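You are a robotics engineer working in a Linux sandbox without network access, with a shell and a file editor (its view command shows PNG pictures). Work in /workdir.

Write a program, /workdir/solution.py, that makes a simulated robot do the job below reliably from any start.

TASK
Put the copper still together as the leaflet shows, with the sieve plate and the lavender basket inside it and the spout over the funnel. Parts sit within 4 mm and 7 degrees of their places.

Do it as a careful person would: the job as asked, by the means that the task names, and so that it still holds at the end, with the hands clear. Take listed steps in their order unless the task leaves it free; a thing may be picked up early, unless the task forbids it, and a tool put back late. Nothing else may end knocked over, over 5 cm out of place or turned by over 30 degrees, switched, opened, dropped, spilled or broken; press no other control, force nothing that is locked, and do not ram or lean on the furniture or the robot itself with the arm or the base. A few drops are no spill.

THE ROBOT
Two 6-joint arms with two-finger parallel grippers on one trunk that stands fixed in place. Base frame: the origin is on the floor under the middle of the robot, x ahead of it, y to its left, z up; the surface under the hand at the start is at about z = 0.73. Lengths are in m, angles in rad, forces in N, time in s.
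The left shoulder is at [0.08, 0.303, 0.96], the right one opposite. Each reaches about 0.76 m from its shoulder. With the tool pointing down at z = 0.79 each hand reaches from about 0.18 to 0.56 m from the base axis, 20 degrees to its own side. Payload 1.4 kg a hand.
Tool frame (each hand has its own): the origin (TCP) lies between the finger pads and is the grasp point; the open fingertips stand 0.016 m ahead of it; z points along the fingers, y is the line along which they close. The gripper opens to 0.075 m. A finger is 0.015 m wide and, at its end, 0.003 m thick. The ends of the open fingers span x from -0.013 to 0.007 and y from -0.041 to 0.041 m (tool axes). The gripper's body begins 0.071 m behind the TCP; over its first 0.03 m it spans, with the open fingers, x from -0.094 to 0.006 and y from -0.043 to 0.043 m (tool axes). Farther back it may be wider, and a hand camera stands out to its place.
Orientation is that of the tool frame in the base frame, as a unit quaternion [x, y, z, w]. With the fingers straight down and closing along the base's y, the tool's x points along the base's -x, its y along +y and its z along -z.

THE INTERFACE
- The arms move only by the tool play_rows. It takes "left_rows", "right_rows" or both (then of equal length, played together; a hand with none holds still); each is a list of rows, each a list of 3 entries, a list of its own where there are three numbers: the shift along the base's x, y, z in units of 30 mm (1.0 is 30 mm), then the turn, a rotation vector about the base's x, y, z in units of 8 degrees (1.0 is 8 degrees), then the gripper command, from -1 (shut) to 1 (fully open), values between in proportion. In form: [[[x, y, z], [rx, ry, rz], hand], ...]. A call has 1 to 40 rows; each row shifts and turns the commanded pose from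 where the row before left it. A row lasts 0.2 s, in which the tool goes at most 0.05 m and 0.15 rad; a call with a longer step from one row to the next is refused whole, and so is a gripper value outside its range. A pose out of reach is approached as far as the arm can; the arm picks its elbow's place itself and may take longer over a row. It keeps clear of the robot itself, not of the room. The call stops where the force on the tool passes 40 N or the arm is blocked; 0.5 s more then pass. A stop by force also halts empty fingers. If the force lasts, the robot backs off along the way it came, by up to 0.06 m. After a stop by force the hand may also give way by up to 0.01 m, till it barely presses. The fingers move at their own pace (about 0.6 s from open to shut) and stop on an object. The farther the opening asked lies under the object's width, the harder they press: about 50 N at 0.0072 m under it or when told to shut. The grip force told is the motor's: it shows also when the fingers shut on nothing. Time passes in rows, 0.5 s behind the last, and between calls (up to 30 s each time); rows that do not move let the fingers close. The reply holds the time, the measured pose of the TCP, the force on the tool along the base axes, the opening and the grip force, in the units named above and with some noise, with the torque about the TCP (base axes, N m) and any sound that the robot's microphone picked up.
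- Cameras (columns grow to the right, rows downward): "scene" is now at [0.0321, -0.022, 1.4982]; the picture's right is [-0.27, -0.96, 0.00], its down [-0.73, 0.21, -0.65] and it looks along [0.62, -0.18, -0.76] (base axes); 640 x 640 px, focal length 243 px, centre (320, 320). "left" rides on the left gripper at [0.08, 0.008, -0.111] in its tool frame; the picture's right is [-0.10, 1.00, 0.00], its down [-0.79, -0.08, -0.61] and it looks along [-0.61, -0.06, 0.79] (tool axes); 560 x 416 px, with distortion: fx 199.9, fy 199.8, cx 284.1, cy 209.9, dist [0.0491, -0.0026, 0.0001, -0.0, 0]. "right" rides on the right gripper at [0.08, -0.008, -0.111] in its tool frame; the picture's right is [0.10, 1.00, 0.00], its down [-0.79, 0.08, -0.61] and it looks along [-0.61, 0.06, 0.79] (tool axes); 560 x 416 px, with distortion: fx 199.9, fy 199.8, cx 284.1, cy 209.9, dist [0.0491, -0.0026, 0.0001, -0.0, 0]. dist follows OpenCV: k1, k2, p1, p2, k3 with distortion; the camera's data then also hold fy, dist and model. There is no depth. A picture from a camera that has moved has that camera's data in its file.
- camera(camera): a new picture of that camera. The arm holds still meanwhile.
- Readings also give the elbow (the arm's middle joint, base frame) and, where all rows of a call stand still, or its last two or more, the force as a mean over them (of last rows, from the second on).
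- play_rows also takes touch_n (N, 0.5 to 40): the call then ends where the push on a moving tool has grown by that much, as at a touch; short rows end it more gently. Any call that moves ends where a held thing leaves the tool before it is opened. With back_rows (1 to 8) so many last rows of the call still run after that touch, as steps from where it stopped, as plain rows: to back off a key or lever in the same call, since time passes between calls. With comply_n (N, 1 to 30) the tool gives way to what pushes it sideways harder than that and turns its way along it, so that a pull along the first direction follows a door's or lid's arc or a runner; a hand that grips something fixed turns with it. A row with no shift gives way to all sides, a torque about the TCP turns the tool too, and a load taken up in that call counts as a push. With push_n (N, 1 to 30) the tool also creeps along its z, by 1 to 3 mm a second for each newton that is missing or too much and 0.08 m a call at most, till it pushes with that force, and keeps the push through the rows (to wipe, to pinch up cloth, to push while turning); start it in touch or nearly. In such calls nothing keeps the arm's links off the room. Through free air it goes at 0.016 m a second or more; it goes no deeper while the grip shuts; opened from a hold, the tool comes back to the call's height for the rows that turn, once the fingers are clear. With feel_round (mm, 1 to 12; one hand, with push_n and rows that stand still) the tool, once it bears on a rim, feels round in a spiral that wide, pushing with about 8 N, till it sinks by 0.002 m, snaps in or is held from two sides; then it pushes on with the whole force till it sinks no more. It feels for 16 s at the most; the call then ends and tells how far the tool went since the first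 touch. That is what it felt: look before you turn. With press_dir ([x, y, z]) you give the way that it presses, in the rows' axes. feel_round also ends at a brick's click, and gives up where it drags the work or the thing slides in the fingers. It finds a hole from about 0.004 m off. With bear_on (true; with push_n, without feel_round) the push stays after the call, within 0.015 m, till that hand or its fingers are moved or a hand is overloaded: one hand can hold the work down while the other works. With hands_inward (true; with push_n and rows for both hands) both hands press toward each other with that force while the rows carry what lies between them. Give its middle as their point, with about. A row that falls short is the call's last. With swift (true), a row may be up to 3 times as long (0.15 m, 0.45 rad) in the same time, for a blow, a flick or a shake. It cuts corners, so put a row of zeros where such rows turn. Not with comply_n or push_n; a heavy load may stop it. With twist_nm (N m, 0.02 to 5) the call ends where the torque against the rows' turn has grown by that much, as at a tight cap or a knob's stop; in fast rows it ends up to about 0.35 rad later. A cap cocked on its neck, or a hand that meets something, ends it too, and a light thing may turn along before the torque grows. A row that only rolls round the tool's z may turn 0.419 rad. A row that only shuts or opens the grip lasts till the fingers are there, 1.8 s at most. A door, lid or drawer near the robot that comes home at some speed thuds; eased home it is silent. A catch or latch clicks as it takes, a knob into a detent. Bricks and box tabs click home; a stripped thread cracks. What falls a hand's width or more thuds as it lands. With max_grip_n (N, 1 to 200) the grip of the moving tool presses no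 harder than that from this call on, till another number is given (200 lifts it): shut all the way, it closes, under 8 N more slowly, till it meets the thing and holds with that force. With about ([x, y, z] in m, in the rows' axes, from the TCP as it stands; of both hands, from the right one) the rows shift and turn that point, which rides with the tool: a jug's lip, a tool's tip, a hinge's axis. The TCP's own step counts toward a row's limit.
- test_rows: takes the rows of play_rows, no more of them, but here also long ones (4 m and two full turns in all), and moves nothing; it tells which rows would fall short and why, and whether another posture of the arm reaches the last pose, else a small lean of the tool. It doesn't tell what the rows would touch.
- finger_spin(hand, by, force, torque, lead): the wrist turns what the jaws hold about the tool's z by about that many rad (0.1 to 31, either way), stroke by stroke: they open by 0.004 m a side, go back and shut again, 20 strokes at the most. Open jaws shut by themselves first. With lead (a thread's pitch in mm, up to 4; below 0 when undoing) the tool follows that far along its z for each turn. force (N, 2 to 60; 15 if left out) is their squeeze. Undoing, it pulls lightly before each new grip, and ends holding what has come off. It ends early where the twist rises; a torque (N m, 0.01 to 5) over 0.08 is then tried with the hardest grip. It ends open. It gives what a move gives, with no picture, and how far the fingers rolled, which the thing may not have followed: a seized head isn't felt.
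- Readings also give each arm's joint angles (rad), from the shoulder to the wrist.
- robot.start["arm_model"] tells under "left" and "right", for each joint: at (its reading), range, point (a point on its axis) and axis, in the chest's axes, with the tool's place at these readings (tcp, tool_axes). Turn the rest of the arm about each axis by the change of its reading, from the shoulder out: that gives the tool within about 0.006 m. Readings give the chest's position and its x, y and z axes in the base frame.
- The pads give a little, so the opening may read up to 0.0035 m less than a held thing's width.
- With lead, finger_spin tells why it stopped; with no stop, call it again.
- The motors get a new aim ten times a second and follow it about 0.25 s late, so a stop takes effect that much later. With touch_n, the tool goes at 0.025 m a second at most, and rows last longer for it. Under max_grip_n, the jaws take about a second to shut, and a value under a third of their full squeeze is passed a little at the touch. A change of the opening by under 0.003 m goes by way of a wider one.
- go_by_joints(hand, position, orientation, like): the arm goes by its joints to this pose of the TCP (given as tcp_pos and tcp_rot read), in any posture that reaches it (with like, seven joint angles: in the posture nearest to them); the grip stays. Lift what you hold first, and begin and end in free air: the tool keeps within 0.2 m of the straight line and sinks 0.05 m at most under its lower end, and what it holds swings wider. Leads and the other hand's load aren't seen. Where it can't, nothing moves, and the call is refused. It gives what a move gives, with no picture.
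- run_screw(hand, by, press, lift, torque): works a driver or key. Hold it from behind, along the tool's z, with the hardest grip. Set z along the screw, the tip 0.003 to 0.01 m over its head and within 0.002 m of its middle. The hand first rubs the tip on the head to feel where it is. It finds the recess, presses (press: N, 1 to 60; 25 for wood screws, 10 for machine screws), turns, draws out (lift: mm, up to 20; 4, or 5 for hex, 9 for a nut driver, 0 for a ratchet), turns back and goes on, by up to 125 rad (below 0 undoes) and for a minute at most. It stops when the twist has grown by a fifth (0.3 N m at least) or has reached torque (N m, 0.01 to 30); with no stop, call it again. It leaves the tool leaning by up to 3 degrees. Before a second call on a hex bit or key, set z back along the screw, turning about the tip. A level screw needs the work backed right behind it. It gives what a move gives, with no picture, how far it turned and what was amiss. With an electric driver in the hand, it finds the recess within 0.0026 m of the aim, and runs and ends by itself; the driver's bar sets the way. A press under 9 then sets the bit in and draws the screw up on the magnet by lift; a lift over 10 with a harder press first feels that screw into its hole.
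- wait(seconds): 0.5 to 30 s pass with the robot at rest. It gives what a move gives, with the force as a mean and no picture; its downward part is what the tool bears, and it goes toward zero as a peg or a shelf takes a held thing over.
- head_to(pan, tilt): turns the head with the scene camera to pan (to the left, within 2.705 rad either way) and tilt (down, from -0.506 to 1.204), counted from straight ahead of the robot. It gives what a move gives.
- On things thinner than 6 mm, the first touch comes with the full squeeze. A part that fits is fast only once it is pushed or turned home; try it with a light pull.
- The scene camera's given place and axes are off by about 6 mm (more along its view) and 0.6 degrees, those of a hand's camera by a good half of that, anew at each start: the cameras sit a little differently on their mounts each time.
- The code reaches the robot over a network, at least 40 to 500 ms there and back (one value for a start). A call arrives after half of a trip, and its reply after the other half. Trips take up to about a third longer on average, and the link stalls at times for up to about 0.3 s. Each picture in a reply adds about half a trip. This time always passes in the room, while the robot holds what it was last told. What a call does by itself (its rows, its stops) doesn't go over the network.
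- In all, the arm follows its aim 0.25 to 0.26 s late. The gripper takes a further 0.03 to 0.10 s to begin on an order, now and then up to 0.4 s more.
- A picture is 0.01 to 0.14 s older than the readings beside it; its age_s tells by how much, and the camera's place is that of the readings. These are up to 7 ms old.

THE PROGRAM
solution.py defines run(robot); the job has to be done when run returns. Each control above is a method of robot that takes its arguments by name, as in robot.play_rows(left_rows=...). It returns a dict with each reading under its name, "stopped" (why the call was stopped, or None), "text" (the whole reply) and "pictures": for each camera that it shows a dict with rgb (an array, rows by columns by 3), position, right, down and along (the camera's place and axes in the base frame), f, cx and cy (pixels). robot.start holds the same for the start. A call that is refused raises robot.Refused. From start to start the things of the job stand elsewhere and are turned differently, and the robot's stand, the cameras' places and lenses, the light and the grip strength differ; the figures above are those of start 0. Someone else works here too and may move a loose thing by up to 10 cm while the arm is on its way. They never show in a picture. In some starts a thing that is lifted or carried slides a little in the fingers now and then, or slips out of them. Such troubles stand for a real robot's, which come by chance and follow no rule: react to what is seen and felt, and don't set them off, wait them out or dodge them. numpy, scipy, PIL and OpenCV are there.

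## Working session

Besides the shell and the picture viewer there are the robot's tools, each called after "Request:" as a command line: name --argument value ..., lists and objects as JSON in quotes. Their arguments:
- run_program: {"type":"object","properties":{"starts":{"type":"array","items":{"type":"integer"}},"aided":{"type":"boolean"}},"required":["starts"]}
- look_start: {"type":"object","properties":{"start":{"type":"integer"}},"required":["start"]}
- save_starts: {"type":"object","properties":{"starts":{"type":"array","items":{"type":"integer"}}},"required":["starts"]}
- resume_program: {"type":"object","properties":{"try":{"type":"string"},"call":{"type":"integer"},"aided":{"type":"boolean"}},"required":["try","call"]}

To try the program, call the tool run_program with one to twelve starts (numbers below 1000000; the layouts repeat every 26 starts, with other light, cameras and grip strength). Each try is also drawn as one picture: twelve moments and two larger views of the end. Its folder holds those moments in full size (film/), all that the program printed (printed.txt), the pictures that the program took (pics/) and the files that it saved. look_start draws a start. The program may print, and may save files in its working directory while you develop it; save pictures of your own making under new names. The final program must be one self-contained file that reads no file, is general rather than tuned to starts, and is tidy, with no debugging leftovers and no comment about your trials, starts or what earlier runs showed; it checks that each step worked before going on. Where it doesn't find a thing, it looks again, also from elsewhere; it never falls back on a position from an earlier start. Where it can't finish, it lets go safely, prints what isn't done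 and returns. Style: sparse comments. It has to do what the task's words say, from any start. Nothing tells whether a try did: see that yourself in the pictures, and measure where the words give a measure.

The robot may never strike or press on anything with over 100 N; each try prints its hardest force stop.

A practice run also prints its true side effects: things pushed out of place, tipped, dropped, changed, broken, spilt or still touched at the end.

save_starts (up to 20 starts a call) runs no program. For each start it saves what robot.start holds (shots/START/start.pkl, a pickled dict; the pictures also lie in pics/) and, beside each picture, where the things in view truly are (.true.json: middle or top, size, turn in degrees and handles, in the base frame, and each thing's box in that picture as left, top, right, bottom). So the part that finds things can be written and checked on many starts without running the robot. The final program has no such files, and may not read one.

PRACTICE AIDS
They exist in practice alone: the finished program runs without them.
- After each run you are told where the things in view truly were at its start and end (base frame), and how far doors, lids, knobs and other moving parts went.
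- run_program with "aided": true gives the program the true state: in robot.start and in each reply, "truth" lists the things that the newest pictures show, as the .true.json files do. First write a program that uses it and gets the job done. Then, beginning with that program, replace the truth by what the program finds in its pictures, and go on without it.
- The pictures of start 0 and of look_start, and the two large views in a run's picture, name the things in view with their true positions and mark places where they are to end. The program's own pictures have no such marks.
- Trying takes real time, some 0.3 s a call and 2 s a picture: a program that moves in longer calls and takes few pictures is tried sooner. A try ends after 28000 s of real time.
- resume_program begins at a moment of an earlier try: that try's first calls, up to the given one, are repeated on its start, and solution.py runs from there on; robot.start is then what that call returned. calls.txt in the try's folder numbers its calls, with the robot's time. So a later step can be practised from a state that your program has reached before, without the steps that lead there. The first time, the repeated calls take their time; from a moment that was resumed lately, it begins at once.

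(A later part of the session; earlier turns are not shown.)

```bash
cd /workdir; cat src/j_task.py
```

```text
# ---------------------------------------------------------------- the job

SQUEEZE = {'flask': 16, 'funnel': 16, 'basket': 16, 'thermometer': 16, 'pillar': 40}
TIPS = {'stove': -4, 'bucket': -4, 'swan': 0}  # degrees by which a part leans as it is drawn in; sockets lean back
HIGH = TABLE + 0.095  # above every loose part, wherever it may have got to
DANGLE = 0.03  # how much lower than believed a part may hang once it has shifted in the fingers
PATIENCE = 14


class Setback(Exception):
    """A step did not work out; the state of things must be looked at anew."""


def slide_spread(tool, down, turn, astray=0.3):
    """How a held thing may have moved between the pads, as a twist in the tool's frame."""
    cov = variances(np.array([astray, 0.2, astray]) * MM, np.array([0.5, turn, 0.5]) * DEG)
    gravity = tool[2, :3] * (1, 0, 1)
    cov[:3, :3] += np.outer(gravity, gravity) * (down * MM) ** 2
    return cov


class Builder:
    def __init__(self, robot):
        self.world = World()
        self.belief = self.world.belief
        self.rig = Rig(robot, self.belief)
        self.parked, self.doubted, self.tries, self.checked = set(), set(), collections.Counter(), False
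        self.origin, self.spare, self.gripped, self.clearness, self.unsure = None, ROOMY, 0.0, 0.0, False
        self.trace = []  #dev

    # Moving

    def held(self, hand):
        return next((name for name, holder in self.belief.holder.items() if holder == hand), None)

    def load(self, hand):
        name = self.held(hand)
        if not name:
            return NOTHING
        cloud = apply(self.belief.pose[name], thinned(SHAPES[name].cloud, 7 * MM))
        return np.vstack([cloud, cloud - DANGLE * self.belief.tool(hand)[2, :3]]) if self.unsure else cloud

    def span(self, hand):
        return self.rig.width(hand) if self.held(hand) else self.rig.opening[hand]

    def guard(self, hand, stopped):
        name = self.held(hand)
        if name and self.rig.width(hand) < 3 * MM:
            self.belief.drop(name)
            raise Setback(f'the {name} slipped out of the fingers')
        if stopped:
            raise Setback(f'the {hand} arm was stopped: {stopped}')

    def travel(self, hand, q, floor=TABLE):
        self.park(other(hand))
        belief, arm = self.belief, self.world.arm(hand)
        route = arm.route(self.world.terrain(floor=floor), belief.joints(hand), q, self.span(hand), self.load(hand))
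        if route is None and floor > TABLE:
            self.travel(hand, q)
        elif route is None:
            raise Setback(f'no clear way for the {hand} arm')
        else:
            self.parked.discard(hand)
            self.guard(hand, self.rig.follow(hand, [belief.reading_for(hand, q) for q in route]))

    def park(self, hand):
        if hand not in self.parked:
            self.travel(hand, PARK[hand], HIGH)
            self.parked.add(hand)

    def glide(self, hand, T):
        """A short straight move of the real tool to a pose."""
        start, q = self.rig.pose(hand), self.belief.reading_for(hand, self.world.arm(hand).joints(T)[0])
        twist = difference(forward(hand, q), start)
        shares = np.linspace(0, 1, int(max(norm(twist[:3]) / 0.012, norm(twist[3:]) / 0.06) + 2.8))[1:]
        self.guard(hand, self.rig.play(hand, [nudged(start, twist * s * (2 - s)) for s in shares]))

    def hover(self, hand, T):
        return self.world.arm(hand).hover(self.world.terrain(), T, self.span(hand), self.load(hand))

    def joints_over(self, hand, T):
        return self.world.arm(hand).joints(self.hover(hand, T))[0]

    def rise(self, hand):
        self.glide(hand, self.hover(hand, self.belief.tool(hand)))

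    def height(self, hand, T, point):
        return (apply(self.belief.tool(hand), point) - apply(T, point))[2]

    def steer(self, hand, T, point, sink, gain=0.6):
        """One step down that takes out a share of the error by which a point of the tool misses its place at T."""
        now = self.belief.tool(hand) @ frame(point)
        twist = difference(T @ frame(point), now) * gain * (1, 1, 0, 0.4, 0.4, 0.4) - sink * np.eye(6)[2]
        self.glide(hand, nudged(now, twist) @ frame(-point))

    def approach(self, hand, T, point, low, high):
        """Sinks steadily to a height over T. With the joints' friction, a hand that turns back jumps sideways."""
        for _ in range(14):
            height = self.height(hand, T, point)
            if low < height < high:
                break
            step = 0.7 * (height - max(low, high - 3 * MM))
            self.steer(hand, T, point, np.clip(step, 1.5 * MM, max(4 * MM, step / 2)) if step > 0 else step - MM)

    def press(self, hand, T, point, mouth, push=0.0):
        """Sinks in short steps until the load bears on something. Returns its height over T and the force."""
        free, stalls, gap = self.rig.push(hand) - push, 0, self.height(hand, T, point)
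        for _ in range(30):
            push, down = self.rig.push(hand) - free, gap < 2 * MM
            if gap < -6 * MM or push > (1.3 if down else 2.5) or stalls > (1 if down else 2):
                break
            sink = 8 * MM if 0.012 < gap < mouth - 5 * MM and push < 1 and not stalls else 3.5 * MM
            self.steer(hand, T, point, sink, 0.6 if gap > mouth - 2 * MM else 0.15)
            gap, before = self.height(hand, T, point), gap
            stalls = stalls + 1 if before - gap < 1.2 * MM else 0
            self.trace.append('%.1f/%.1f' % (gap * 1e3, self.rig.push(hand) - free))  #dev
            if before - gap > 2.5 * MM and self.rig.push(hand) - free < 0.8:
                free += 0.4 * (self.rig.push(hand) - free)
        return gap, self.rig.push(hand) - free

    def draw_in(self, hand, T, point, way, push):
        """Draws a load lightly along the rim that bears it till it drops in, and straightens it. Returns the force."""
        free, start = self.rig.push(hand) - push, self.belief.tool(hand) @ frame(point)
        rim = self.height(hand, T, point)
        for step in range(1, 9):
            if self.height(hand, T, point) < max(rim - 2.2 * MM, 2.5 * MM):
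                break
            sink = np.clip(1.5 - (self.rig.push(hand) - free), -2, 2) * MM
            self.steer(hand, shifted(start, 1.2 * MM * step * way) @ frame(-point), point, sink, 0.8)
            self.trace.append('>%.1f/%.1f' % (self.height(hand, T, point) * 1e3, self.rig.push(hand) - free))  #dev
        self.glide(hand, frame(apply(self.belief.tool(hand), point) - MM * Z, T[:3, :3]) @ frame(-point))
        self.trace.append('|%.1f/%.1f' % (self.height(hand, T, point) * 1e3, self.rig.push(hand) - free))  #dev
        return self.rig.push(hand) - free

    # Looking

    def look(self, camera):
        view, world = self.rig.photo(camera), self.world
        world.observe(view)
        for name, (support, edges) in view.seen.items():
            if name in ('base', *world.resting_parts()) and edges > 30 and support < 0.26 and not world.covered(name):
                self.doubted.add(name)
        return view

    def overview(self):
        """Finds the table and the large things on it with the head's camera. Returns its last picture."""
        world, known = self.world, self.belief.pose
        for pan, tilt in ((-0.2, 1.0), (0.1, 0.9), (-0.5, 0.9), (-0.2, 0.95)):
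            self.rig.turn_head(pan, tilt)
            view = self.rig.photo('scene')
            view.fixed = view.blockers = world.robot_layout(view)
            clues = [Clues(view)]
            if world.find_fixtures(clues):
                break
        if 'table' not in known:
            raise Setback('the table was not found')
        world.find_boards(clues)
        world.find_cloth(clues)
        return view

    def sweep(self, hand):
        """Pictures from well above this hand's side of the table."""
        front, left = self.belief.pose['table'][:2, 3] + (-0.35, 0.53)
        middle, views = max(left - 0.4, -0.03), []
        columns = {'left': (left - 0.14, middle), 'right': np.linspace(middle - 0.19, max(left - 0.92, -0.6), 3)}
        for y, order in zip(columns[hand], (1, -1, 1)):
            for ahead, lean in ((0.1, 0), (0.17, 20), (0.27, 30))[::order]:
                spot = np.array([max(front + ahead, 0.25 + ahead / 4), y, TABLE + 0.19])
                out = (spot - root(hand)) * (1, 1, 0)
                R = pointing(np.arctan2(out[1], out[0]) / 2, lean * DEG)
                q, margin = inverse(hand, frame(spot - np.outer(np.arange(0, 0.4, 0.03), out), R))
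                if (margin > 0.03).any() and not self.rig.follow(hand, q[margin > 0.03][:1], 0.04):
                    views.append(self.rig.photo(hand))
        self.rig.follow(hand, [PARK[hand]], 0.04)
        return views

    def survey(self):
        world = self.world
        for hand in HANDS:
            self.rig.follow(hand, [PARK[hand]])
            self.parked.add(hand)
        views = [self.overview(), *self.sweep('left'), *self.sweep('right'), self.rig.photo('scene')]
        world.review(views)
        world.review(views)
        clues = [Clues(view) for view in views]
        world.find_fixtures(clues)
        world.refit_fixtures(clues)
        world.find_boards(clues)
        world.review(views)
        world.find_cloth(clues)
        world.find_parts(list(PARTS), clues)
        world.review(views)
        for name in world.resting_parts():
            world.settle(name)

    def vantage(self, hand, point, near, earlier):
        """Joint angles for a clear picture of a point from well above the loose parts, unlike the earlier ones."""
        arm, terrain = self.world.arm(hand), self.world.terrain(floor=HIGH)
        azimuth, lean, back = np.mgrid[0:360:15, -20:61:20, 70:200:30].reshape(3, -1)
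        tools = frame(point, pointing(azimuth * DEG, lean * DEG)) @ frame(np.outer(back * MM, -Z))
        q, margin = arm.joints(tools)
        eyes = (tools @ MOUNT[hand])[:, :3, 3]
        sight, cost = unit(eyes - point), norm((q - near) * EFFORT, axis=1) + back / 100
        for before in (unit(view.pose[:3, 3] - point) for view in earlier):
            cost += 3 * np.maximum(sight @ before, 0) ** 4 + 2 * (unit(sight[:, :2]) @ unit(before[:2])) ** 4
        good = np.flatnonzero(margin > 0.1)
        good = good[arm.room(terrain, q[good], self.span(hand), self.load(hand)) > 0.012]
        others = [(SHAPES[name], inv(T)) for name, T in self.world.resting_parts().items()
                  if norm(apply(T, SHAPES[name].centre) - point) > 0.02]
        for k in good[np.argsort(cost[good])[:40]]:
            spots = point + 0.015 * sight[k] + 0.012 * spins(4)[:, 0]
            hidden = [shape.hides(apply(T, eyes[k]), apply(T, spots)).mean() for shape, T in others]
            cost[k] += 5 * max(hidden, default=0)
        return q[good[cost[good].argmin()]] if len(good) else None

    def view_of(self, point, earlier, hand=None, near=None):
        """One more picture of a point, by the given hand or the nearer one."""
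        first = hand or next(iter(HANDS.keys() - self.parked), 'left' if point[1] > 0 else 'right')
        for hand in (first, other(first)):
            q = self.vantage(hand, point, self.belief.joints(hand) if near is None else near, earlier)
            if q is not None:
                self.travel(hand, q, HIGH)
                return self.look(hand)
        return self.view_from_head()

    def view_from_head(self):
        for hand in HANDS:
            self.park(hand)
        return self.look('scene')

    def inspect(self, name, views=(), needed=2, hand=None, near=None):
        """Confirms from different sides where a resting thing is, or else counts it as lost."""
        world, belief, views = self.world, self.belief, list(views)
        expected = belief.pose[name]
        point = apply(expected, SHAPES[name].centre * (1, 1, 1.4))
        while len(views) < 3:
            views.append(self.view_of(point, views, hand, near))
            self.note('inspect', name, views[-1])  #dev
            support, edges = np.array([view.seen.get(name, (0, 0)) for view in views]).T
            bar = (0.5 if len(views) < 3 else SURE) - faintness(name, expected)
            if len(views) >= needed and edges.max() > 22 and support @ edges > bar * edges.sum():
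                break
            near = None
        else:
            world.misses.append((name, expected))
            belief.drop(name)
            self.note('LOST', name)  #dev
        self.doubted.discard(name)
        if name in world.resting_parts():
            world.settle(name, 1.1 if name in world.seated else min(0.6 + 0.1 * self.tries[name], 1.1))
            self.note('fault %.2f' % world.fault(name) if world.ready_for(name) else 'fault -', name)  #dev
            plain = tilt_of(belief.pose[name]) < 12 * DEG and support @ edges > 0.56 * edges.sum()
            if not plain and name not in world.seated and len(views) > 1 and world.reconsider(name, views):
                self.doubted.add(name)
                self.note('RIVAL found', name)  #dev

    def find(self, names, views, thorough):
        """Returns the things that these pictures do not show."""
        world, known, clues = self.world, self.belief.pose, [Clues(view) for view in views]
        if 'base' in names and world.find_fixtures(clues, ['base']):
            world.follow_base()
        world.find_parts([name for name in names if name in PARTS], clues, 0 if thorough else 0.45)
        if thorough and PARTS.keys() - known.keys():
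            world.contest([name for name in PARTS if name not in known], clues)
        self.note('found %s' % {n: np.round(self.world.log.get(n, 0), 2).tolist() for n in names if n in self.belief.pose}, names[0])  #dev
        return [name for name in names if name not in self.belief.pose]

    def search(self, names):
        """Looks for lost things: where they were last, then all over the table, each time from other places."""
        world, belief = self.world, self.belief
        rng, views = np.random.default_rng(max(self.tries[name] for name in names)), []
        for name in [name for name in names if name in belief.last_seen][:2]:
            centre, around = apply(belief.last_seen[name], SHAPES[name].centre), []
            points = [np.r_[centre[:2] + rng.normal(size=2) * 0.01, TABLE + 0.03]] * 3
            if name in PARTS and world.ready_for(name) and norm((world.seat(name)[:3, 3] - centre)[:2]) < 0.03:
                points = [apply(world.seat(name), SHAPES[name].centre)] * 2 + points[:2]
            for point in points:
                around.append(self.view_of(point, around))
                self.note('search', name, around[-1])  #dev
            views += around
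        names = self.find(names, views, False) if views else names
        if not names:
            return
        for ahead, aside in itertools.product((-0.2, 0), (0.36, 0.12, -0.12, -0.36)):
            x, y = belief.pose['table'][:2, 3] + (ahead, aside * (1 if ahead else -1)) + rng.normal(size=2) * 0.03
< truncated lines 288-343 >
...] @ grasp))  #dev
            if self.too_faint(name, self.clearness, edges):
                self.tries[name, 'faint'] += 1
                self.doubted.add(name)
                raise Setback(f'the {name} is not where it was')
            if height:
                self.glide(hand, shifted(belief.pose[name] @ grasp, 0.016 * Z))
            self.approach(hand, belief.pose[name] @ grasp, 0 * Z, -0.8 * MM, height + 2 * MM)
        self.doubted.discard(name)
        rig.set_opening(hand, 0, still=6, max_grip_n=SQUEEZE.get(name, 28))
        self.origin, self.gripped, self.unsure = belief.pose[name], rig.width(hand), False
        self.note('shut %.1f of %.1f' % (rig.width(hand) * 1e3, plan.width * 1e3), name, None, difference(belief.tool(hand), belief.pose[name] @ grasp))  #dev
        if abs(self.gripped - plan.width + MM) > 3.5 * MM:
            rig.set_opening(hand, min(plan.width + plan.spare, OPEN), still=4)
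            self.doubted.add(name)
            raise Setback(f'the {name} was not properly in the fingers')
        belief.hand_over(name, hand)
        self.world.seated.discard(name)
        self.slide(name, 0.3, 1, 0.4)
        for point in plan.axis:
            belief.centre_in_grip(name, point)
        if PARTS[name].ways == 4:
            belief.centre_in_grip(name, plan.axis[0] + 0.03 * np.rint(cross(Z, grasp[:3, 1])))
        self.rise(hand)
        self.look_at_load(name, 1.2, 1.2)
        self.note('lifted', name, self.last_view)  #dev

    def best_release(self, name, targets):
        """The one of these poses, or of their likes by symmetry, at which the held part is best let go of."""
        belief, hand = self.belief, self.belief.holder[name]
        arm, terrain = self.world.arm(hand), self.world.terrain()
        poses = (np.array(targets)[:, None] @ frame(R=spins(PARTS[name].ways or 48))).reshape(-1, 4, 4)
        tools = poses @ inv(belief.pose[name])
        rise = terrain.lift(apply(poses[0], SHAPES[name].cloud), 3) + 0.02
        q, margin = arm.joints(shifted(tools[None], np.array([1.5 * MM * Z, rise * Z])[:, None]))
        q, margin = q[0], margin.min(0)
        cost = strain(q, margin.clip(0)) + 2 * tools[:, 2, 2] + 6 * tools[:, 2, 1] ** 2
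        good = np.flatnonzero((margin > 0.02) & (tools[:, 2, 2] < 0.2))
        good = good[np.argsort(cost[good])[:400]]
        opening = min(self.span(hand) + LET_GO * self.spare, OPEN)
        cost = cost[good] + tightness(arm.room(terrain, q[good], opening) + 1.5 * MM)
        return poses[good[cost.argmin()]] if np.isfinite(cost).any() else None

    def put(self, name, target, final):
        """Lowers the held part into its seat, its holder or on to a free spot, and lets go once it is down."""
        world, belief, hand = self.world, self.belief, self.belief.holder[name]
        in_holder = name == 'swan' and tilt_of(target) < 0.2 and not self.unsure
        parent = PARTS[name].parent if final else 'cooler board' if in_holder else None
        planned, mouth = target @ inv(belief.pose[name]), world.terrain().lift(apply(target, SHAPES[name].cloud), 2)
        foot = 0.028 * Z * (name == 'swan') if parent else SHAPES[name].centre
        on_parent = inv(belief.pose[parent]) @ target if parent else None

        def place():
            pose = world.goal(name) if final else belief.pose[parent] @ on_parent if parent else target
            return spun(name, pose, planned @ belief.pose[name])

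        def aim(way=0 * Z):
            """The tool's pose with the part down, or tipped and set back to be drawn in; and the part's foot."""
            point = apply(belief.pose[name], foot)
            twist = np.r_[-3 * MM * way, TIPS.get(name, 4) * DEG * cross(Z, way)]
            return nudged(place() @ inv(belief.pose[name]) @ frame(point), twist) @ frame(-point), point

        def check(*spread):
            self.look_at_load(name, *spread)
            self.note({1.2: 'over', 0.2: 'near'}[spread[0]], name, self.last_view, difference(belief.tool(hand) @ frame(aim()[1]), aim()[0] @ frame(aim()[1])))  #dev
            if final and self.doubted & set(bearers(name)):
                raise Setback(f'the seat of the {name} has moved')
            if parent and self.unsure:
                raise Setback(f'the {name} has shifted in the fingers')

        self.travel(hand, self.joints_over(hand, aim()[0]))
        check(1.2, 0.8)
        if norm(difference(aim()[0], planned) * (1, 1, 1, 0.06, 0.06, 0.06)) > 0.012:
            raise Setback(f'the {name} has slid in the fingers')
        mouth += DANGLE * self.unsure
        square = PARTS[name].ways == 4
        sight = unit((aim()[0][:3, :3] @ (aim()[1] - MOUNT[hand][:3, 3])) * (1, 1, 0))
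        ways = turns(2, np.array([45, 225, 135, 315, 45] if square else [0, 180, 45, 225, 135]) * DEG) @ sight
        for way in [*ways, 0 * Z] if parent and square else [0 * Z, *ways]:
            self.glide(hand, shifted(aim(way)[0], (mouth + 0.02) * Z))
            self.approach(hand, *aim(way), mouth + 0.014, mouth + 0.03)
            for height in (0.011, 4 * MM) if parent else (5 * MM,):
                check(0.2, 0.3, 0.1)
                self.approach(hand, *aim(way), -1, mouth + height)
            self.note('aligned', name, None, difference(belief.tool(hand) @ frame(aim()[1]), aim(way)[0] @ frame(aim()[1])))  #dev
            self.trace = []  #dev
            gap, push = self.press(hand, *aim(way), mouth)
            if way.any():
                gap, push = self.press(hand, *aim(), mouth, self.draw_in(hand, *aim(), way, push))
            self.note('pressed gap %.1f of %.1f %s' % (gap * 1e3, mouth * 1e3, ' '.join(self.trace)), name)  #dev
            if not parent or self.is_down(name, bearers(name) if final else [parent], place, gap, mouth, way.any()):
                eased = shifted(self.rig.pose(hand), np.clip(push - 0.3, 0, 4) * MM * Z)
                self.guard(hand, self.rig.play(hand, [eased]))
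                self.let_go(name, place(), parent)
                return True
        self.rise(hand)
        return False

    def is_down(self, name, supports, place, gap, mouth, dragged):
        """Learns from the height at which the held part came to bear, and tells whether it is down in its place."""
        belief, deep = self.belief, -4.5 * MM < gap < 3.3 * MM
        for bearer in supports:
            belief.loosen(bearer, resting(0.6, 1, 0.2, 0.6) if bearer in PARTS else resting(0.5, 0.3))
        self.slide(name, 0.8, 1.5 if dragged else 0.8, 0.3 if gap < 3 * MM else 1)
        if gap > 3 * MM and abs(gap - mouth) < 4.5 * MM:
            belief.expect(name, shifted(belief.world(name), (mouth - gap) * Z), resting(99, 99, 1, 99), supports[0])
        if deep:
            belief.expect(name, place(), resting(1.5, 99, 1, 99), supports[0])
        if gap < 5 * MM:
            self.look_at_load(name, 0, 0, 0)
            self.note('down', name, self.last_view, difference(belief.world(name), place()))  #dev
        off = difference(belief.world(name), place())
        return deep and abs(off[2]) < 3.3 * MM and norm(off[:2]) < 5 * MM and norm(off[3:]) < 10 * DEG

    def release_width(self, hand):
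        """Shares the room between the inside and the outside of the fingers, which would wedge in a neck."""
        terrain, tool, width = self.world.terrain(), self.belief.tool(hand), self.rig.width(hand)

        def room(opening):
            fingers = np.vstack([shape.cloud + Y * side * opening / 2 for side, shape in FINGERS.items()])
            return min(terrain.room(apply(tool, fingers)).min() + 1.5 * MM, (opening - width - MM) / 2)

        return max(np.minimum(width + np.array([6.5, 8, 10, 13, 17, 22]) * MM, OPEN), key=room)

    def let_go(self, name, place, parent):
        belief, hand = self.belief, self.belief.holder[name]
        opening = self.release_width(hand)
        belief.hand_over(name, None)
        if not parent:
            belief.put(name, toppled(name, belief.pose[name]), resting(3, 3, 3, 1))
        belief.loosen(name, loose(2, 5))
        if parent:
            belief.expect(name, place, resting(1, 99, 0.5, 5) if name in WOBBLY else resting(1.5, 99, 0.7, 2.5), parent)
        self.rig.set_opening(hand, opening, still=5)
        self.rise(hand)
        view = self.rig.photo(hand)
        if name in WOBBLY:
            self.world.find_lean(name, view)
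        self.world.observe(view)
        self.note('left', name, view)  #dev
        self.inspect(name, [view], 3 if name in WOBBLY else 2, hand)

    def put_aside(self, name, planned=()):
        world, origin = self.world, self.origin
        terrain, present = world.terrain(), self.belief.world(name)[:3, :3]
        from_holder = name in SLOTS and tilt_of(origin) < 0.2
        back = [origin] * int(origin[2, 3] < TABLE + 0.04 and not from_holder and not world.collides(name, origin))
        as_it_is = [standing(name, R @ present, spot) for spot in world.free_spots(name, terrain) for R in spins(12)]
        stopovers = ([way[0] for way in batch] for batch in world.stopovers(name, origin, terrain))
        for targets in [as_it_is] if self.unsure else itertools.chain([planned, back], stopovers, [as_it_is]):
            target = self.best_release(name, targets) if targets else None
            if target is not None and self.put(name, target, False):
                return
        raise Setback(f'nowhere to put the {name}')

    def take(self, name, plan):
        """Takes a part as planned, if it is still where the plan has it."""
        belief, before = self.belief, self.belief.pose[name]
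        grasp, upright, was_in_place = inv(before) @ plan.grasp, tilt_of(before) < 3 * DEG, self.world.in_place(name)
        self.note('plan %s c%.1f%s lean %.0f %.0f %s' % (plan.hand, plan.cost, 'T' * (plan.spare < ROOMY), 180 - tilt_of(plan.grasp) / DEG, 180 - tilt_of(plan.target @ grasp) / DEG, plan.final or 'relay t%.0f' % (tilt_of(plan.target) / DEG)), name)  #dev
        self.spare, self.rig.opening[plan.hand] = plan.spare, min(plan.width + plan.spare, OPEN)
        belief.loosen(name, resting(1.5, 3) if upright else loose(2, 4))
        self.inspect(name, needed=1 if upright else 2, hand=plan.hand, near=self.joints_over(plan.hand, plan.grasp))
        if name in belief.pose and (was_in_place or not self.world.in_place(name)):
            belief.pose[name] = spun(name, belief.pose[name], before)
            if norm(difference(belief.pose[name] @ grasp, plan.grasp) * (1, 1, 1, 0.05, 0.05, 0.05)) < 0.008:
                self.pick(name, grasp, plan)

    def carry(self, name, shunned=None):
        """Brings a part to its seat or a step nearer to it, or else away from a point that it is to shun."""
        world, belief, wanted, planned = self.world, self.belief, shunned is None, []
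        self.tries[name] += 1
        if name not in belief.holder:
            plan = world.plan(name, wanted, shunned, 2 * max(self.tries[name] - 3, 0))
            crowder = world.crowder(name) if plan is None and wanted and self.tries[name] > 1 else None
            if plan:
                self.take(name, plan)
                planned = [] if plan.final else [plan.target]
            elif crowder:
                self.carry(crowder, belief.pose[name][:3, 3])
            else:
                self.doubted.add(name)
                raise Setback(f'no way to take the {name}')
        if name in belief.holder:
            target = self.best_release(name, [world.goal(name)]) if wanted and not planned and not self.unsure else None
            if target is None or not self.put(name, target, True):
                self.tries[name, 'faint'] += self.unsure
                self.put_aside(name, planned)

    def back_off(self):
        for hand in HANDS.keys() - self.parked:
            arm = self.world.arm(hand)
            if not self.held(hand) and self.rig.opening[hand] == 0:
                self.rig.set_opening(hand, 0.03)
            if arm.room(self.world.terrain(), self.belief.joints(hand), self.span(hand), self.load(hand)) < 0.01:
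                with contextlib.suppress(Setback):
                    self.rise(hand)

    # The whole job

    def left_to_do(self):
        return [name for name in PARTS if not self.world.in_place(name)]

    def look_over(self):
        views = []
        for name in ('boiler', 'bucket', 'swan'):
            views.append(self.view_of(apply(self.belief.pose[name], SHAPES[name].centre), views[-1:]))
            self.note('final', name, views[-1])  #dev
        self.doubted.update(WOBBLY)
        self.checked = True

    def advance(self):
        """Does the next thing that is due."""
        world, belief = self.world, self.belief
        self.doubted &= belief.pose.keys() - belief.holder.keys()
        lost = [name for name in ('base', *PARTS) if name not in belief.pose]
        if self.doubted and 'base' not in lost:
            name = min(self.doubted, key=['base', *PARTS].index)
            self.tries[name, 'doubts'] += 1
            belief.loosen(name, resting(2, 1) if name == 'base' else loose(1.5, 3))
            self.inspect(name)
        elif lost:
            self.tries.update(lost)
            self.search(lost)
        elif not self.left_to_do():
            self.look_over()
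        else:
            due, self.checked = self.left_to_do()[0], False
            blocker = world.blocker(due)
            name = next(iter(belief.holder), blocker or due)
            self.carry(name, None if name == due and not blocker else belief.world(due)[:3, 3])

    def attempt(self, step, *arguments):
        try:
            step(*arguments)
        except Setback as setback:
            print('Setback:', setback)
            self.note('SETBACK %s' % setback, 'base')  #dev
            self.tries['setbacks'] += 0.3
            self.back_off()

    def clear_hands(self):
        """Puts down what is still held, if all else fails straight below the hand, and parks the arms."""
        for hand in HANDS:
            for _ in range(3):
                if self.held(hand):
                    self.attempt(self.put_aside, self.held(hand))
            if self.held(hand):
                self.rig.play(hand, shifted(self.rig.pose(hand), np.outer(np.arange(1, 36), -0.01 * Z)), touch_n=5)
                self.belief.hand_over(self.held(hand), None)
                self.rig.set_opening(hand, min(self.rig.width(hand) + ROOMY, OPEN), still=5)
                self.back_off()
        for hand in [*HANDS] * 2:
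            self.attempt(self.park, hand)

    def build(self):
        self.attempt(self.survey)
        while 'table' in self.belief.pose and max(self.tries.values(), default=0) < PATIENCE:
            if self.checked and not self.doubted and not self.left_to_do():
                break
            self.attempt(self.advance)
        self.clear_hands()
        print('Not done, these are not in place: ' + ', '.join(self.left_to_do()) if self.left_to_do()
              else 'The still is assembled.')


def run(robot):
    Builder(robot).build()
```

```bash
cd /workdir; sed -n 284,346p src/j_task.py; sed -n 1,175p src/h_world.py
```

```text
        if not names:
            return
        for ahead, aside in itertools.product((-0.2, 0), (0.36, 0.12, -0.12, -0.36)):
            x, y = belief.pose['table'][:2, 3] + (ahead, aside * (1 if ahead else -1)) + rng.normal(size=2) * 0.03
            point = np.array([np.clip(x, 0.28, 0.62), y, TABLE + 0.04])
            views.append(self.view_of(point, views[-1:], 'left' if y > 0 else 'right'))
        names = self.find(names, views + [self.view_from_head()], True)
        if names:
            raise Setback('not found: ' + ', '.join(names))

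    # Handling

    def slide(self, name, *spread):
        A = lever(-self.belief.pose[name][:3, 3])
        self.belief.loosen(name, A @ slide_spread(self.belief.tool(self.belief.holder[name]), *spread) @ A.T)

    def refit_load(self, name, view, support):
        """Searches for the held part between the pads. Tells whether it was found to have slid."""
        belief, shape, options = self.belief, SHAPES[name], []
        tool, before = belief.tool(view.name), belief.world(name)
        view.blockers = [entry for entry in view.blockers if entry[0] != name]
        slides = itertools.product((0, 4, 8, 13, 19), (0, -7, 7, -15, 15, -25, 25, -38, 38))
        for down, turn in [*slides, (-6, 0), (-13, 0), (-20, 0)]:
            T = tool @ frame(-down * MM * unit(tool[2, :3] * (1, 0, 1)), turns(1, turn * DEG)) @ belief.pose[name]
            A = lever(tool[:3, 3] - apply(T, shape.centre)) @ both(tool)
            T, better, _ = fit(shape, T, A @ slide_spread(tool, 3, 5, 0.7) @ A.T, [view])
            options.append((better - 0.15 * norm(difference(T, before)), T))
        merit, T = max(options, key=lambda option: option[0])
        self.note('slide? %.2f -> %.2f %s' % (support, merit, np.round(difference(T, before) * ([1e3] * 3 + [1 / DEG] * 3), 1)), name)  #dev
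        if merit < max(support + 0.04, 0.4):
            return False
        belief.pose[name] = inv(tool) @ T
        self.slide(name, 2, 3, 1)
        return True

    def too_faint(self, name, support, edges):
        """Whether a close look fails to confirm a part. The bar sinks each time that this has held up the work."""
        bar = 0.36 - faintness(name, self.belief.world(name)) - 0.03 * self.tries[name, 'faint']
        return edges > 35 and support < bar

    def look_at_load(self, name, *spread):
        hand = self.belief.holder[name]
        self.slide(name, *spread)
        view = self.look(hand)
        support, edges = view.seen.get(name, (0, 0))
        if edges > 30 and support < max(self.clearness - 0.1, 0.5) and self.refit_load(name, view, support):
            support, edges = self.look(hand).seen.get(name, (0, 0))
        self.clearness = support
        regripped = abs(self.rig.width(hand) - self.gripped) > 3 * MM
        self.unsure = self.too_faint(name, support, edges) or regripped and support < 0.55

    def pick(self, name, grasp, plan):
        belief, rig, hand = self.belief, self.rig, plan.hand
        self.travel(hand, self.joints_over(hand, belief.pose[name] @ grasp))
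        for height in (6 * MM, 0):
            self.clearness, edges = self.look(hand).seen.get(name, (0, 0))
            if edges > 30 and self.clearness < 0.44:
                belief.loosen(name, resting(3, 3, 1))
                self.clearness, edges = self.look(hand).seen.get(name, (0, 0))
            self.note('hover' if height else 'at grasp', name, self.last_view, difference(belief.tool(hand), belief.pose[name] @ grasp))  #dev
            if self.too_faint(name, self.clearness, edges):
                self.tries[name, 'faint'] += 1
                self.doubted.add(name)


# ---------------------------------------------------------------- the world as believed

DEBUG = False  #dev
BOARDS = ('boiler board', 'cooler board')
SURE = 0.42  # share of a thing's edges that a picture must confirm
FLOORS = {'boiler board': (0.012, 0.008), 'cooler board': (0.016, 0.004), 'base': (0.016,)}
SLOTS = {'pillar': (-0.07, -0.105, 0.004), 'swan': (0, 0.112, 0.007)}  # their holders on the cooler board
RECESSES = [(-0.052, 0.092, 0.03), (0.052, 0.092, 0.02), (0.052, -0.005, 0.02)]
PERCHED = 8 * MM  # how much higher a part may sit on the rim of its seat
HIDDEN_BY = {'burner': 'stove', 'sieve': 'column', 'basket': 'helmet'}
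WOBBLY = ('funnel', 'thermometer')
REVERSIBLE = ('stove', 'pillar')
TOWER = ('stove', 'boiler', 'column', 'helmet')
# The rounds of a search: for standing parts or for the others, at how many new spots, and the support needed.
ROUNDS = [(True, 2, 0.56), (True, 2, 0.56), (True, 3, 0.53), (False, 2, 0.5), (True, 6, 0.47), (False, 3, 0.44),
          (False, 3, 0.38)]


@functools.cache
def attitudes(name, upright):
    """The rotations in which a part is looked for: standing, or else leaning and lying."""
    if upright:
        return spins(24) if name == 'swan' else spins(6, np.pi / 2) if name == 'pillar' else spins(1)
    if name == 'swan':
        return [R @ side for side in SWAN_SIDES for R in spins(36)]
    rests = rest_tilts(name)
    tilts = rests + [tilt for tilt in range(20, 161, 20) if min(abs(tilt - rest) for rest in rests) > 12]
    return [R @ turns(1, tilt * DEG) for tilt in tilts if tilt < 95 or name not in REVERSIBLE
            for R in spins(max(int(20 * np.sin(tilt * DEG)), 1))]


def body(name):
    """The shape by which a part is first looked for."""
    return TUB if name == 'bucket' else SHAPES[name]


def alike(a, b):
    return telltale(SHAPES[a]) == telltale(SHAPES[b])


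def faintness(name, T):
    """The share of its edges that a thing loses in the shadow of what it lies on or in."""
    sunk = name in ('sieve', 'basket') and T[2, 3] > TABLE + 0.09
    return 0.1 * sunk + 0.05 * (name == 'swan' and tilt_of(T) > 1)


def straightened(shape, T):
    return frame(apply(T, shape.centre), turns(2, yaw_of(T))) @ frame(-shape.centre)


def spun(name, target, like):
    """The target pose, turned as the part's symmetry allows to come nearest to another pose."""
    ways, spin = PARTS[name].ways, yaw_of(inv(target) @ like)
    return target @ flat(0, 0, 0, spin - (wrap(spin, 2 * np.pi / ways) if ways else 0))


def bearers(name):
    return [PARTS[name].parent] + ['coil'] * (name == 'swan')


def drawn(name):
    """A part's place on the base by the drawing."""
    return drawn(PARTS[name].parent) + PARTS[name].seat if name in PARTS else np.zeros(3)


class World:
    def __init__(self):
        self.belief, self.cloth, self.seated, self.misses = Belief(), np.zeros((0, 3)), set(), []
        self.log = {}  #dev

    def arm(self, hand):
        return Arm(hand, self.belief.stand(hand))

    def layout(self, view):
        """Name, shape and pose of all that a view may show. A name that ends in a colon only hides things."""
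        belief = self.belief
        return [(name, SHAPES[name], belief.world(name)) for name in belief.pose] + self.robot_layout(view)

    def robot_layout(self, view):
        layout = [('platform:', PLATFORM, np.eye(4))]
        for hand in HANDS:
            T, own = self.belief.tool(hand), view.name == hand
            layout += [(f'{hand}:{side}' if own else ':', shape, T @ frame(Y * side * view.width[hand] / 2))
                       for side, shape in FINGERS.items()] + [(':', PALM, T)]
            if not own:
                arm = Tube(limbs(hand, self.belief.joints(hand)) / MM, LIMB_RADIUS / MM, ANY)
                layout += [(':', CAMERAS[hand], T), (':', Shape(arm, step=0.06), np.eye(4))]
        return layout

    def observe(self, view):
        """Fits the belief to a picture. Where that leaves most of it unexplained, the arm may not be as believed."""
        belief, before = self.belief, copy.deepcopy(vars(self.belief))
        view.seen = belief.observe(view, self.layout)
        if view.name in HANDS and self.clarity(view.seen) < 0.48:
            first = dict(vars(belief)), dict(vars(view))
            vars(belief).update(before)
            belief.loosen(view.name, ARM_UPSET)
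            view.seen = belief.observe(view, self.layout)
            print('relock %.2f -> %.2f' % (self.clarity(first[1]['seen']), self.clarity(view.seen))) if DEBUG else 0  #dev
            if not max(self.clarity(first[1]['seen']) + 0.1, 0.52) < self.clarity(view.seen) < 1:
                vars(belief).update(first[0])
                vars(view).update(first[1])
        view.fixed = [entry for entry in view.blockers if ':' in entry[0] or entry[0] in belief.holder]

    def clarity(self, seen):
        """The share of the resting things' edges that was found; 1 if there are too few to judge by."""
        resting_ = [value for name, value in seen.items() if ':' not in name and name not in self.belief.holder]
        support, edges = np.reshape(resting_, (-1, 2)).T
        return support @ edges / edges.sum() if edges.sum() - edges.max(initial=0) > 50 else 1

    def find_lean(self, name, view):
        """A top-heavy part may have tipped to any side in its seat."""
        belief, shape = self.belief, SHAPES[name]
        view.pose, view.blockers = belief.camera(view), [entry for entry in self.layout(view) if entry[0] != name]
        T = belief.pose[name]
        A = lever(T[:3, 3] - apply(T, shape.centre))
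        starts = [T] + [nudged(T, np.r_[0, 0, 0, 7 * DEG * R[0]]) for R in spins(8)]
        fits = [fit(shape, U, A @ resting(1, 1, 0.5, 2) @ A.T, [view]) for U in starts]
        belief.pose[name] = max(fits, key=lambda f: f[1] - 0.2 * norm(difference(f[0], T)))[0]

    def review(self, views):
        """Goes through the pictures again, now that more is known of what they show. The fingers come first."""
        belief, now = self.belief, dict(self.belief.q)
        belief.forget_certainty()
        for name, T in belief.pose.items():
            belief.reset(name, self.doubt(name, T))
        for view in [view for view in views if view.name in HANDS][::2]:
            belief.observe(view, self.robot_layout)
        for view in views:
            for hand in HANDS:
                belief.advance(hand, view.q[hand])
            self.observe(view)
        for hand in HANDS:
            belief.advance(hand, now[hand])

    @staticmethod
    def doubt(name, T):
        if name not in PARTS:
            return resting(15, 3)
        return resting(3, 10, 2) if tilt_of(T) < 1e-3 else loose(3, 8)

    def explain(self, clues, without=()):
        things = [(n, SHAPES[n], T) for n, T in self.belief.pose.items() if n not in (*without, *self.belief.holder)]
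        for clue in clues:
            clue.explain(things + clue.view.fixed)

    def places(self, step, heights):
        return grid(self.belief.pose['table'][:2, 3] - (0.07, 0), (0.28, 0.53), step, TABLE + np.array(heights))

    def find_fixtures(self, clues, names=('table', 'base', 'leaflet')):
        """Finds those of these large things that are not known yet, and tells whether all are known now."""
        belief = self.belief
        for name in [name for name in names if name not in belief.pose]:
            self.explain(clues)
            if name == 'table':
                spots, rotations = grid((0.55, -0.15), (0.2, 0.3), 0.05, [0]).reshape(-1, 3)[:, :2], spins(1)
            elif 'table' not in belief.pose:
                break
            elif name == 'leaflet':
                spots = grid(belief.pose['table'][:2, 3] + (0.2, -0.1), (0.1, 0.3), 0.05, [0]).reshape(-1, 3)[:, :2]
                rotations = turns(2, np.arange(-120, -59, 6) * DEG)
            else:
                spots, rotations = seeds(SHAPES[name], clues, self.places(0.005, [0.014]), 5), spins(60)
            found = candidates(SHAPES[name], clues, spots, rotations, lambda spot: [0], resting(10, 4),
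                               30 if name == 'table' else 5)
            if found and found[0][0] > (SURE if name != 'table' else 0.2):
                belief.put(name, flat(*found[0][2][:2, 3], TABLE, yaw_of(found[0][2])), resting(15, 3))
        return all(name in belief.pose for name in names)

    def refit_fixtures(self, clues):
        """From one side alone, some other line may have been taken for the table's or the leaflet's edge."""
        pose, views = self.belief.pose, [clue.view for clue in clues]
        for name, step, count in (('table', 0.015 * X, 5), ('table', 0.015 * Y, 5), ('leaflet', 0.01 * Y, 3)):
```

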